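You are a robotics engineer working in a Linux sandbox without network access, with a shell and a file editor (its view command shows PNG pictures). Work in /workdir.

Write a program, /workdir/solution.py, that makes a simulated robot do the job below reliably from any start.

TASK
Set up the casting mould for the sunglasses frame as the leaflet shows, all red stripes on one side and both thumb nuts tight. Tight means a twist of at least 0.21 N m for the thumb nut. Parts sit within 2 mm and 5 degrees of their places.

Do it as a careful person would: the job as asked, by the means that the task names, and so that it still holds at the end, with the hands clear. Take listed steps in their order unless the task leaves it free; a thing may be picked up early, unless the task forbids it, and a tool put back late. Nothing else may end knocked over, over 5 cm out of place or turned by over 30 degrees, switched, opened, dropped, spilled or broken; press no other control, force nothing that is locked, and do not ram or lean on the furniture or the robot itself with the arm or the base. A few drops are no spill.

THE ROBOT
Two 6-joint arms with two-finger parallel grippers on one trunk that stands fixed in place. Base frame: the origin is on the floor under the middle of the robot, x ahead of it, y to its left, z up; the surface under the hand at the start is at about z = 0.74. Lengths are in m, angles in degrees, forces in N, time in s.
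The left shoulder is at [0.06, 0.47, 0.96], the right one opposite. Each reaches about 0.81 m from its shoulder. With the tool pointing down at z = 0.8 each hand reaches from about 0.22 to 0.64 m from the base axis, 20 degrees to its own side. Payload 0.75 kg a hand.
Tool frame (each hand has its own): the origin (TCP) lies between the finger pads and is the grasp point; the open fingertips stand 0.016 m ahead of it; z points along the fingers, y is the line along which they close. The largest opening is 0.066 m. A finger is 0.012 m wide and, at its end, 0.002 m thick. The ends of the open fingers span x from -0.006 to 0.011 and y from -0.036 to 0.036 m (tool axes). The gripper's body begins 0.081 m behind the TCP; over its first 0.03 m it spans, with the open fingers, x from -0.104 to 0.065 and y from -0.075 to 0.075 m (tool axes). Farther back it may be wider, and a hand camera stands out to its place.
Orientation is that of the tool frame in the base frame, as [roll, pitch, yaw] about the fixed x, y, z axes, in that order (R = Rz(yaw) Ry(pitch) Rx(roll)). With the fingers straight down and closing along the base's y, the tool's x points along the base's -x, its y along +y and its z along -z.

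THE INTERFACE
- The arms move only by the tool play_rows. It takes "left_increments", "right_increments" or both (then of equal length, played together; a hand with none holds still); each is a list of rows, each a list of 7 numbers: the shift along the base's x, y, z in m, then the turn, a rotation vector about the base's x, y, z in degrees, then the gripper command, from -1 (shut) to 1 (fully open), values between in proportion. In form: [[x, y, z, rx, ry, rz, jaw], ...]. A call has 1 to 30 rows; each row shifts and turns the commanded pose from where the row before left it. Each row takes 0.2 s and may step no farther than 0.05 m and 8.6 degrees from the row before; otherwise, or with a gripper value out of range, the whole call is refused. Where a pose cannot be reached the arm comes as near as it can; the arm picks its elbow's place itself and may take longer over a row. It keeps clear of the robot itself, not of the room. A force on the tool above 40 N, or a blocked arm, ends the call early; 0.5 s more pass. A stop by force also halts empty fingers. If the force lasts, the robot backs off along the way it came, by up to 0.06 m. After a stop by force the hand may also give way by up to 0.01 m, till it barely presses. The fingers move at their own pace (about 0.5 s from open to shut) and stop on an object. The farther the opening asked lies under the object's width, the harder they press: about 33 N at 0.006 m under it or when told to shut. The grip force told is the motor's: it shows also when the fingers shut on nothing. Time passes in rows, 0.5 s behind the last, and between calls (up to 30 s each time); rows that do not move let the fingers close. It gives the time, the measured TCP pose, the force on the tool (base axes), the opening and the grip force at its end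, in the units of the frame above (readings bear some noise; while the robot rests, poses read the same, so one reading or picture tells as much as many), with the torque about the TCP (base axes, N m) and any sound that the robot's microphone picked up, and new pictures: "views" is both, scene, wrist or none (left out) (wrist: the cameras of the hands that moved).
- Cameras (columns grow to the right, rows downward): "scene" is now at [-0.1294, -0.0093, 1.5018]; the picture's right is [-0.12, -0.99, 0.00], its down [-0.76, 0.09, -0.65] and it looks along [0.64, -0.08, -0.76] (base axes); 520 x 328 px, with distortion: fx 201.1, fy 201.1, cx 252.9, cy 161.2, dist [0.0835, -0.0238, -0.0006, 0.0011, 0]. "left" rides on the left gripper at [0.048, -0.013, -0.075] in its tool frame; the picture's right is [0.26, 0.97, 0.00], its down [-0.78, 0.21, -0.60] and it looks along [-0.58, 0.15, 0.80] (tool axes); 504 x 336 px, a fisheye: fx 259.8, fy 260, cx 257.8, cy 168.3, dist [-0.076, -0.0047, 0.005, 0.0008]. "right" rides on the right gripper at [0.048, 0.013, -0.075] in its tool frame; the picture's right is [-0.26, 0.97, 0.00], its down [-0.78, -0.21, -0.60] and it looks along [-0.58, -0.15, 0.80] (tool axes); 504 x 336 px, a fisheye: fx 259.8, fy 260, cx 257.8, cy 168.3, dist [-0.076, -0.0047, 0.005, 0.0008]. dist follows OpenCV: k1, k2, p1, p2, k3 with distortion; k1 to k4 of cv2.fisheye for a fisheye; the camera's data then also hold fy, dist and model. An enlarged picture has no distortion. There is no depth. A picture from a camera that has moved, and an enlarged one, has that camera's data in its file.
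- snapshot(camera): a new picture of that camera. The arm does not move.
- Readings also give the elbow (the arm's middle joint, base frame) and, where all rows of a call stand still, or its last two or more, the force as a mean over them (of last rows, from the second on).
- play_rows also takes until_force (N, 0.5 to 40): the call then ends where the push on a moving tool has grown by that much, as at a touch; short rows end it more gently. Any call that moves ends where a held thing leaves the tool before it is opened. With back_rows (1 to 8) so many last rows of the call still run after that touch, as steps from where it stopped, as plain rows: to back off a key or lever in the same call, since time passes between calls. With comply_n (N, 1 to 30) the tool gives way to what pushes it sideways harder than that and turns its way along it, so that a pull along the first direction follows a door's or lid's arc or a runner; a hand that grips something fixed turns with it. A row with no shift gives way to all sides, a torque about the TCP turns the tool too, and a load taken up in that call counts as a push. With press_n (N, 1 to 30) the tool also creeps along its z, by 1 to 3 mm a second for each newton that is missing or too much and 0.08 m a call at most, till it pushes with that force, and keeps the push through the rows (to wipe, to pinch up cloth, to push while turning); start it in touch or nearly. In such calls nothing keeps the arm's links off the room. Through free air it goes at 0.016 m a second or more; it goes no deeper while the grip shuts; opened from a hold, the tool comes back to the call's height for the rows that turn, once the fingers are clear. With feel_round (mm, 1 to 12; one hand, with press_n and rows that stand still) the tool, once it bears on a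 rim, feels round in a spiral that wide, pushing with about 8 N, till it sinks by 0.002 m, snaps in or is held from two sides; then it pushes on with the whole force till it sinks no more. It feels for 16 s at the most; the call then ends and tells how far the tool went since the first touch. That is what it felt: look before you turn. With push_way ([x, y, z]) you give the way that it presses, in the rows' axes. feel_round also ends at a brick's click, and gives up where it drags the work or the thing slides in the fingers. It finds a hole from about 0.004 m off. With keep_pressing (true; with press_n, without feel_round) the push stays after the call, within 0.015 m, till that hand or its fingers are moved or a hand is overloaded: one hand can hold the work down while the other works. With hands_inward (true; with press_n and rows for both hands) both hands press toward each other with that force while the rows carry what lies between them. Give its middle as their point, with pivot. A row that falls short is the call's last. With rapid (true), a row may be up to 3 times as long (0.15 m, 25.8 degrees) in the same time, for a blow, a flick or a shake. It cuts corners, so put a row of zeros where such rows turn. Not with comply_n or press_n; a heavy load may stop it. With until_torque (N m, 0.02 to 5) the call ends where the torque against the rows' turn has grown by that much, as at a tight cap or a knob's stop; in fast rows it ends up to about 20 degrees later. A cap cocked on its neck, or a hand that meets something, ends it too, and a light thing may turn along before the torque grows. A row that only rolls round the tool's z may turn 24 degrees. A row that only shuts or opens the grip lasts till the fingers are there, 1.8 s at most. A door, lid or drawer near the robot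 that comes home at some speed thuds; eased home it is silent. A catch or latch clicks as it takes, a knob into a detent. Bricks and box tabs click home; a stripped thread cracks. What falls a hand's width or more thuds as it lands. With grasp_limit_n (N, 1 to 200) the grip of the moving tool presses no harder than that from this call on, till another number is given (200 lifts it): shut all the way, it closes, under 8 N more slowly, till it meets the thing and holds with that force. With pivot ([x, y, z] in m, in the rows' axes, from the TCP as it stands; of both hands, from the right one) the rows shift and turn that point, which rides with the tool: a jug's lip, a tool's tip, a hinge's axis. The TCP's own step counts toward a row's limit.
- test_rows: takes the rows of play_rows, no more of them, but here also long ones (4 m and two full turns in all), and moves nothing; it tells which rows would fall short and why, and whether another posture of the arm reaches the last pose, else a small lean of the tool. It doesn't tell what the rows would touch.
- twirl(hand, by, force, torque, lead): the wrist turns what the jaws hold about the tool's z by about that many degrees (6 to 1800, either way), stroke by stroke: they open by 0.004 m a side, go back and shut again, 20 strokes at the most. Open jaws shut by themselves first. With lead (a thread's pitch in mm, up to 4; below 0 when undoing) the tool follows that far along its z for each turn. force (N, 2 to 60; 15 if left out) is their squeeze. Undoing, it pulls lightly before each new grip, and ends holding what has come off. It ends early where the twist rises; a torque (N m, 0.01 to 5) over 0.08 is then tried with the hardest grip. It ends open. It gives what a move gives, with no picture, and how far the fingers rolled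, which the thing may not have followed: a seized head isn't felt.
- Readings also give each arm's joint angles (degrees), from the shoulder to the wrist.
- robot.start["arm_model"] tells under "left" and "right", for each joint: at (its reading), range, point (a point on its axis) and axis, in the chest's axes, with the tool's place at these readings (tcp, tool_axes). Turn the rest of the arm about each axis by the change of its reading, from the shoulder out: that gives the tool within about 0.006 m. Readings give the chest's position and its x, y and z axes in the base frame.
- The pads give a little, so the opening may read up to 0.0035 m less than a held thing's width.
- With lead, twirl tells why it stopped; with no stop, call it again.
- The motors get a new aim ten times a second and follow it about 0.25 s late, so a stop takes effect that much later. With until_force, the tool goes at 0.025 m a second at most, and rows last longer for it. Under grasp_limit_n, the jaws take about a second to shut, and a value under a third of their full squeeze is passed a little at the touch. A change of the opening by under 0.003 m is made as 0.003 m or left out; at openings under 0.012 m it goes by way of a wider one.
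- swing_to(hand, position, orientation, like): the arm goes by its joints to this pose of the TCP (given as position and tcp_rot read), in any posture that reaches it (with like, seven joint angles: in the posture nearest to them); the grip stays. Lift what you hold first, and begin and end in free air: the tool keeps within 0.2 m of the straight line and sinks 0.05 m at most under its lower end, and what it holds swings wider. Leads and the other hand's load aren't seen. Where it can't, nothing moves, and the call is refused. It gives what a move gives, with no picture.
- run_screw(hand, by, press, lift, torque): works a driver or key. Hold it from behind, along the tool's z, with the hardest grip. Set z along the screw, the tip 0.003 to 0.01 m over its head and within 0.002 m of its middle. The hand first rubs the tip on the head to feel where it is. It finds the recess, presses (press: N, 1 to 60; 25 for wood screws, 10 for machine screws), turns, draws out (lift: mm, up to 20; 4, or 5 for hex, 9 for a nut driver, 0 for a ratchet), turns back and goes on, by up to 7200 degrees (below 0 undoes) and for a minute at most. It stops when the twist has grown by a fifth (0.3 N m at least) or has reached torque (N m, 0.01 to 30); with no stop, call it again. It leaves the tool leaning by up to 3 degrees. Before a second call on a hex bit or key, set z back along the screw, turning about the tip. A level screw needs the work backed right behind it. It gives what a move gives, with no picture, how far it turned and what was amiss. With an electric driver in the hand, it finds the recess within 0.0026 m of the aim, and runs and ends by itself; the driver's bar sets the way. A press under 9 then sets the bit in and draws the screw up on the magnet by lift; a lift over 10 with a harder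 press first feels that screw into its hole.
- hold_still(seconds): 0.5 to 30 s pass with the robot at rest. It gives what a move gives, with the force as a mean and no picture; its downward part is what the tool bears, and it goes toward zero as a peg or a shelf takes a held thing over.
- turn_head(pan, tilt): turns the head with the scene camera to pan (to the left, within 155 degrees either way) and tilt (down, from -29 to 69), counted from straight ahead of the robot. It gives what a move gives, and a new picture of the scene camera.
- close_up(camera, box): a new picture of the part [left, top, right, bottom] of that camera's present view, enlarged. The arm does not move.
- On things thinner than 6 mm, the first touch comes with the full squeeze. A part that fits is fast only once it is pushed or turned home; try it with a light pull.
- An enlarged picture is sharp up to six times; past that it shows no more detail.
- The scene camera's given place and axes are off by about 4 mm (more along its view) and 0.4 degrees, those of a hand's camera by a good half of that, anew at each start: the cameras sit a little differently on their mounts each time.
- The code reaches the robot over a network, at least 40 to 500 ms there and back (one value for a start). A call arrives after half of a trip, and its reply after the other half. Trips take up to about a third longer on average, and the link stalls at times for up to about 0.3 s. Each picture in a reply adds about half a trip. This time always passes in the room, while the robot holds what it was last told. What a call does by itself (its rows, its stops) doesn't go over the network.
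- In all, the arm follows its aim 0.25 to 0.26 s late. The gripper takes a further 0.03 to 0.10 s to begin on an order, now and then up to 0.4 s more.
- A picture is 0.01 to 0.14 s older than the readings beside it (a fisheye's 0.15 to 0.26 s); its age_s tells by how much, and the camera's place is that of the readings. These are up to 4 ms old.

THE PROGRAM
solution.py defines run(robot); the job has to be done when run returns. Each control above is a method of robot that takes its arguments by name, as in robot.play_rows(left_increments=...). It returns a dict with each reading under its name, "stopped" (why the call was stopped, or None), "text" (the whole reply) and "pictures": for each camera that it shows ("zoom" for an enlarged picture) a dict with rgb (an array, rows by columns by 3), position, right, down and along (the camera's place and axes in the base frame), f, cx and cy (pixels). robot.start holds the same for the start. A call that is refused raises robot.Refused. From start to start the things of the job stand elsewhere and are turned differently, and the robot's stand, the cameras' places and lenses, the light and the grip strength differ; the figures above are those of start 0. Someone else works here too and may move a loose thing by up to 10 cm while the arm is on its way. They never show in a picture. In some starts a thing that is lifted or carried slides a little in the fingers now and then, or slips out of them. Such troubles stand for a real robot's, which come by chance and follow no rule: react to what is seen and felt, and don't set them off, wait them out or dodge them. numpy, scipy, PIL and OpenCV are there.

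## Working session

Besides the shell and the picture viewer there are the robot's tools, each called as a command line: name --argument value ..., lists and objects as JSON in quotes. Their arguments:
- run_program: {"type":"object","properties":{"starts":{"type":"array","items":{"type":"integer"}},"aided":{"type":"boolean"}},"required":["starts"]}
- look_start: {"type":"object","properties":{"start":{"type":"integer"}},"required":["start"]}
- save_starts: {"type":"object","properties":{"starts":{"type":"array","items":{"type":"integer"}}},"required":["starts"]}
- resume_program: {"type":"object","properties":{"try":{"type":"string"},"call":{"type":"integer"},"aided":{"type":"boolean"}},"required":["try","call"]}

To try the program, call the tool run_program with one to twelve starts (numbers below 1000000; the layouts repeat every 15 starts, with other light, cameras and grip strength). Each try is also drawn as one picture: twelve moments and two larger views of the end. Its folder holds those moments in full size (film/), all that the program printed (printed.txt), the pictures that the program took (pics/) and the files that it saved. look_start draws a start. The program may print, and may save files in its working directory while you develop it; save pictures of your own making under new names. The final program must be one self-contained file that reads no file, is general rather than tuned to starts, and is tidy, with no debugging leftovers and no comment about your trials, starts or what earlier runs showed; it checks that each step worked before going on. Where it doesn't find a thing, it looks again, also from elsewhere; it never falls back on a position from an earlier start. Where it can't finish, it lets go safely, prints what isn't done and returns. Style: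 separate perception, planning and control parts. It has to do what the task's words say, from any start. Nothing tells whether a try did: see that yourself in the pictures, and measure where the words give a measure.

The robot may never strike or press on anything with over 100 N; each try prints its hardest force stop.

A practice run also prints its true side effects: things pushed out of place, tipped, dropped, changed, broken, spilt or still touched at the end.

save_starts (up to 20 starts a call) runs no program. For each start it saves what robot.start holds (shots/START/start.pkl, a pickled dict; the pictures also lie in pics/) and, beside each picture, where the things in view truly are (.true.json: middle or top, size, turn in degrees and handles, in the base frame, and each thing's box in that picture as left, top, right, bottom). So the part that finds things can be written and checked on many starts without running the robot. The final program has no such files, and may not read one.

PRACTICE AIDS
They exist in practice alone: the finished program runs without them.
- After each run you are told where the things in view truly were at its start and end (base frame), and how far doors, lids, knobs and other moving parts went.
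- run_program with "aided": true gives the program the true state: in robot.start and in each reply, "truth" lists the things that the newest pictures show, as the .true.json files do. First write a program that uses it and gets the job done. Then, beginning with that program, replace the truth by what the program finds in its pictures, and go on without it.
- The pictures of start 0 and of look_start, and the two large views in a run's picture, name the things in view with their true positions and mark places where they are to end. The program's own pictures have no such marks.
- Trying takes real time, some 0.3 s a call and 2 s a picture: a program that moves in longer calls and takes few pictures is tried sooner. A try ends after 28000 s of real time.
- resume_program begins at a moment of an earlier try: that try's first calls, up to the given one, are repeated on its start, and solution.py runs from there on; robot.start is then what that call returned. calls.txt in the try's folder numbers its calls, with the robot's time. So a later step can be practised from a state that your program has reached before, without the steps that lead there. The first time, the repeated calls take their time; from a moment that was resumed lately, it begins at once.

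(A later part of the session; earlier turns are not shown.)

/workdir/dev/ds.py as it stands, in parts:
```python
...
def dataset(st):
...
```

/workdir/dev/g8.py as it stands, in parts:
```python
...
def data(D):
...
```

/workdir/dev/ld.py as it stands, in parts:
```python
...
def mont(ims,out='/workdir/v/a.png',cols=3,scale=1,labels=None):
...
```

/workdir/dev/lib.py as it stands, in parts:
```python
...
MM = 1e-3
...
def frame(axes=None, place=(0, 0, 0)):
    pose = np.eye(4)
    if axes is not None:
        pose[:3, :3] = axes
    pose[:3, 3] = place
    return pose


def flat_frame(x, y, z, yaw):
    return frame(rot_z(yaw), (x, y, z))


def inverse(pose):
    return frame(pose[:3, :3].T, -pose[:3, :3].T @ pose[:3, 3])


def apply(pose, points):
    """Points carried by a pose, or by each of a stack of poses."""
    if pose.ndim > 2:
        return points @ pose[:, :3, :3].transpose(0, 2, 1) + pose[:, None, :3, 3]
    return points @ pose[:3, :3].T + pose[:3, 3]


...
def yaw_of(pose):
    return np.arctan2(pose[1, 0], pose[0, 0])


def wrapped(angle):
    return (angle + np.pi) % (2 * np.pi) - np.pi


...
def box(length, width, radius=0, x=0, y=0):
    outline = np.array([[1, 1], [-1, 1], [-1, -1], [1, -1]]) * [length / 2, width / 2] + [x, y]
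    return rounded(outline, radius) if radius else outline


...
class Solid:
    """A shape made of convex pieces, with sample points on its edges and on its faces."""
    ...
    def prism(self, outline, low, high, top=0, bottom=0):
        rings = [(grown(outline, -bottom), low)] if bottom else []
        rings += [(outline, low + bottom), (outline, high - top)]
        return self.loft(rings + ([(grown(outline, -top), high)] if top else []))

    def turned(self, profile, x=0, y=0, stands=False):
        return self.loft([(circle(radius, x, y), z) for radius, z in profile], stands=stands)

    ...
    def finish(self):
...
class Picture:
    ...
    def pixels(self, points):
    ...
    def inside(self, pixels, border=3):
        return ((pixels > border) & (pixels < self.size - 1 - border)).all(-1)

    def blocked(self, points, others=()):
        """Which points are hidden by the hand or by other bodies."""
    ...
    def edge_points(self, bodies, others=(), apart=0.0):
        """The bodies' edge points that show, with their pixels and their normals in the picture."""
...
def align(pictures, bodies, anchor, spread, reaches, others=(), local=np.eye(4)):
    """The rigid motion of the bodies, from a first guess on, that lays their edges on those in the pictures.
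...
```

View /workdir/v/a.png

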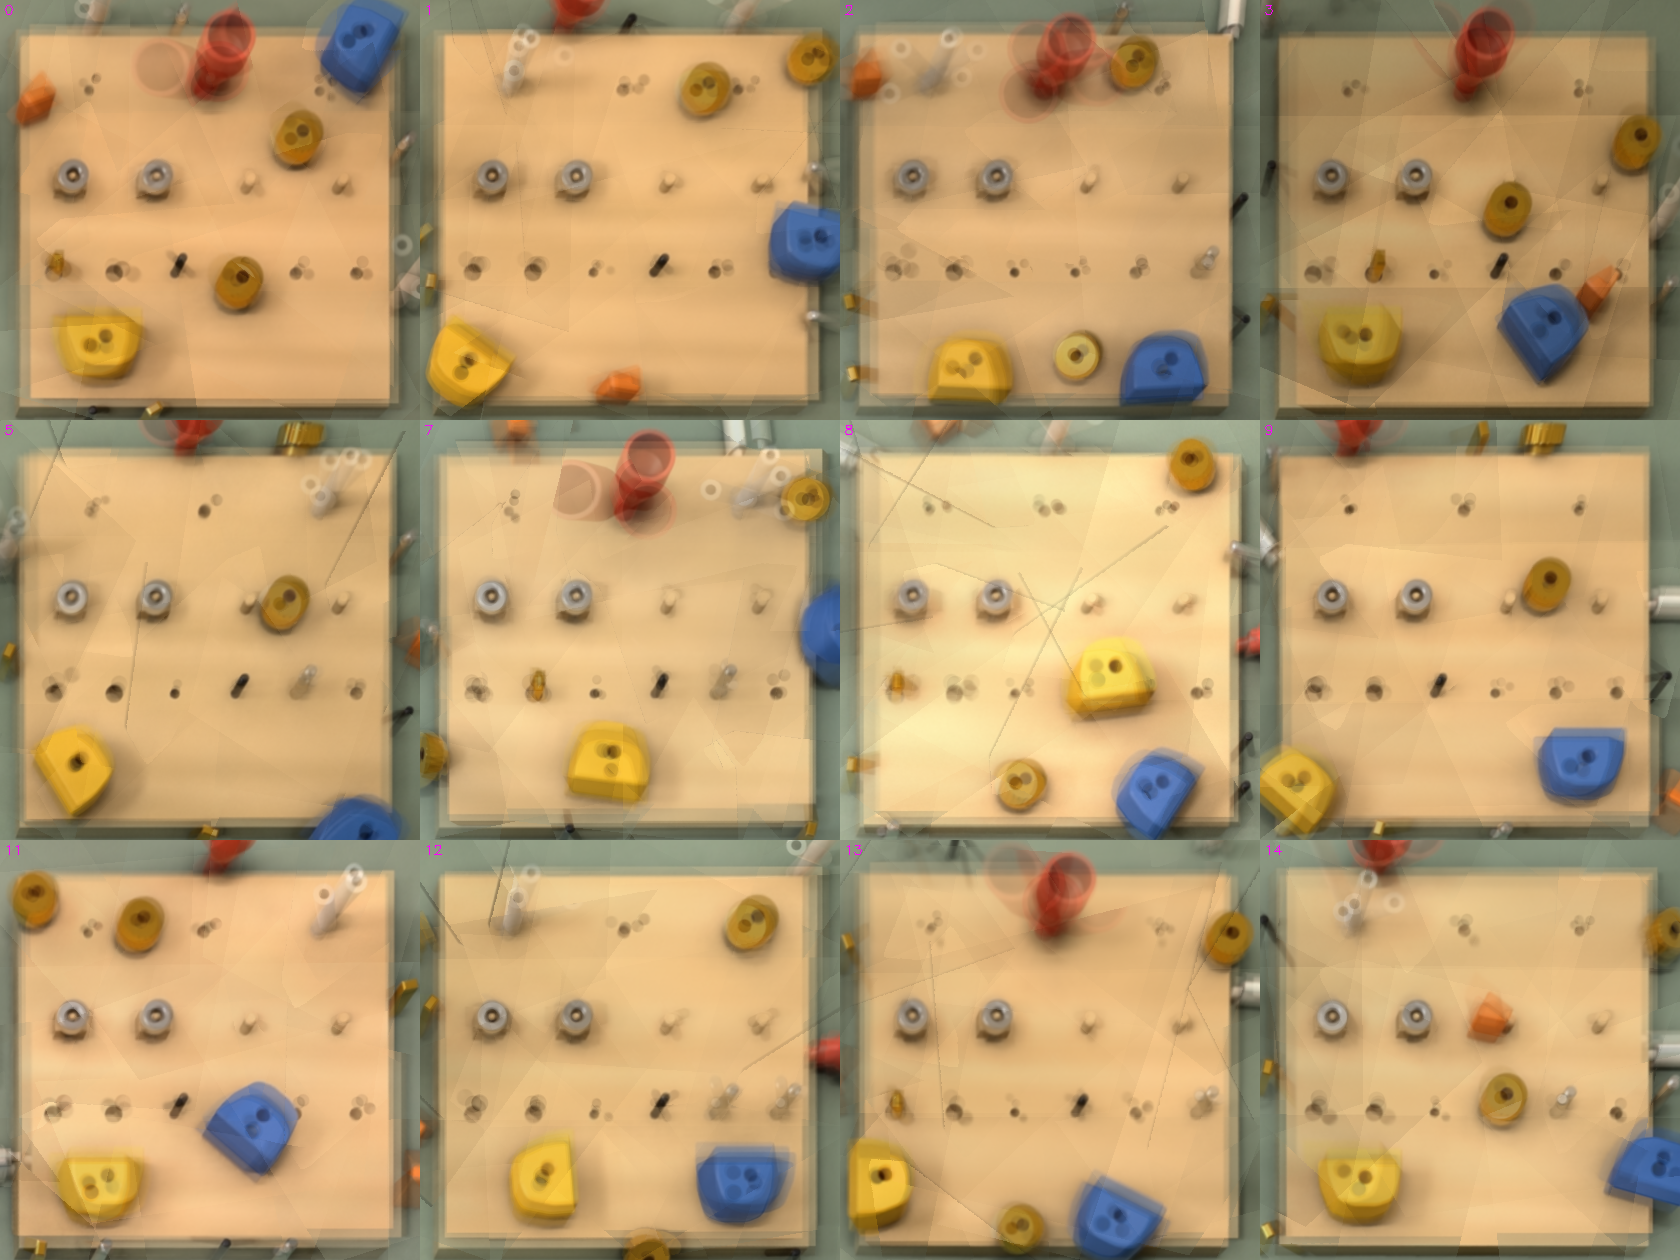

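```bash
cd /workdir/dev && cat > d8.py <<'E'
from ds import *
ims=[]
for st in (0,2,8,12):
    D=dataset(st);b=D['boards'][0];B=flat_frame(*b[:3,3],wrapped(4*yaw_of(b))/4)
    for y in (-26,-88):
        best=[]
        for h in (10,12,14,16,18):
          for r in (2.5,3,3.5):
            S=Solid(.6).turned([(r,12),(r,12+h)],stands=True).finish();p=B@frame(None,(.022,y*MM,0))
            m=align(D['close'],[(S,p)],p,np.repeat([2*MM,2*MM,.1*MM,.001,.001,.001],1),(8,4,2))
            best.append((round(m.support,2),h,r,((inverse(B)@m.motion@p)[:2,3]/MM).round(1)))
        print(st,sorted(best,key=lambda a:-a[0])[:2])
    c=apply(B,np.array([.022,.036,.019]))
    for P in D['close']:
        if P.inside(P.pixels(c),30) and not P.blocked(c[None])[0] and len(ims)<16:
            im=P.data['rgb'].copy();S=Solid(1.5).prism(box(16,16,0,22,36),12,19).turned([(3,19),(3,26)],22,36).finish()
            for a,b in P.edge_points([(S,B)])[1]: im[int(round(b)),int(round(a))]=(255,0,255)
            z=int(P.focal[0]/np.linalg.norm(P.eye-c)*.04);ims.append(cv2.resize(cv2.getRectSubPix(im,(z,z),tuple(map(float,P.pixels(c)))),(200,200),interpolation=cv2.INTER_CUBIC))
mont(ims,cols=8)
E
python3 d8.py
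```

```text
0 [(np.float64(0.5), 10, 3, array([ 22.1, -27.5])), (np.float64(0.5), 10, 3.5, array([ 22.2, -27.6]))]
0 [(np.float64(0.56), 10, 3, array([ 21.2, -89.6])), (np.float64(0.53), 10, 3.5, array([ 21.8, -89.6]))]
2 [(np.float64(0.59), 10, 3.5, array([ 22. , -28.3])), (np.float64(0.56), 10, 3, array([ 22. , -27.6]))]
2 [(np.float64(0.58), 10, 3, array([ 21.6, -89.1])), (np.float64(0.56), 10, 3.5, array([ 21.5, -89.7]))]
8 [(np.float64(0.57), 10, 3.5, array([ 21.7, -28.2])), (np.float64(0.54), 10, 3, array([ 21.1, -28. ]))]
8 [(np.float64(0.55), 10, 3.5, array([ 21.8, -89.9])), (np.float64(0.53), 10, 3, array([ 21.3, -90.1]))]
12 [(np.float64(0.5), 10, 3, array([ 21.8, -27.1])), (np.float64(0.5), 10, 3.5, array([ 21.9, -27.7]))]
12 [(np.float64(0.56), 10, 3.5, array([ 22., -90.])), (np.float64(0.53), 10, 3, array([ 22. , -89.3]))]
```

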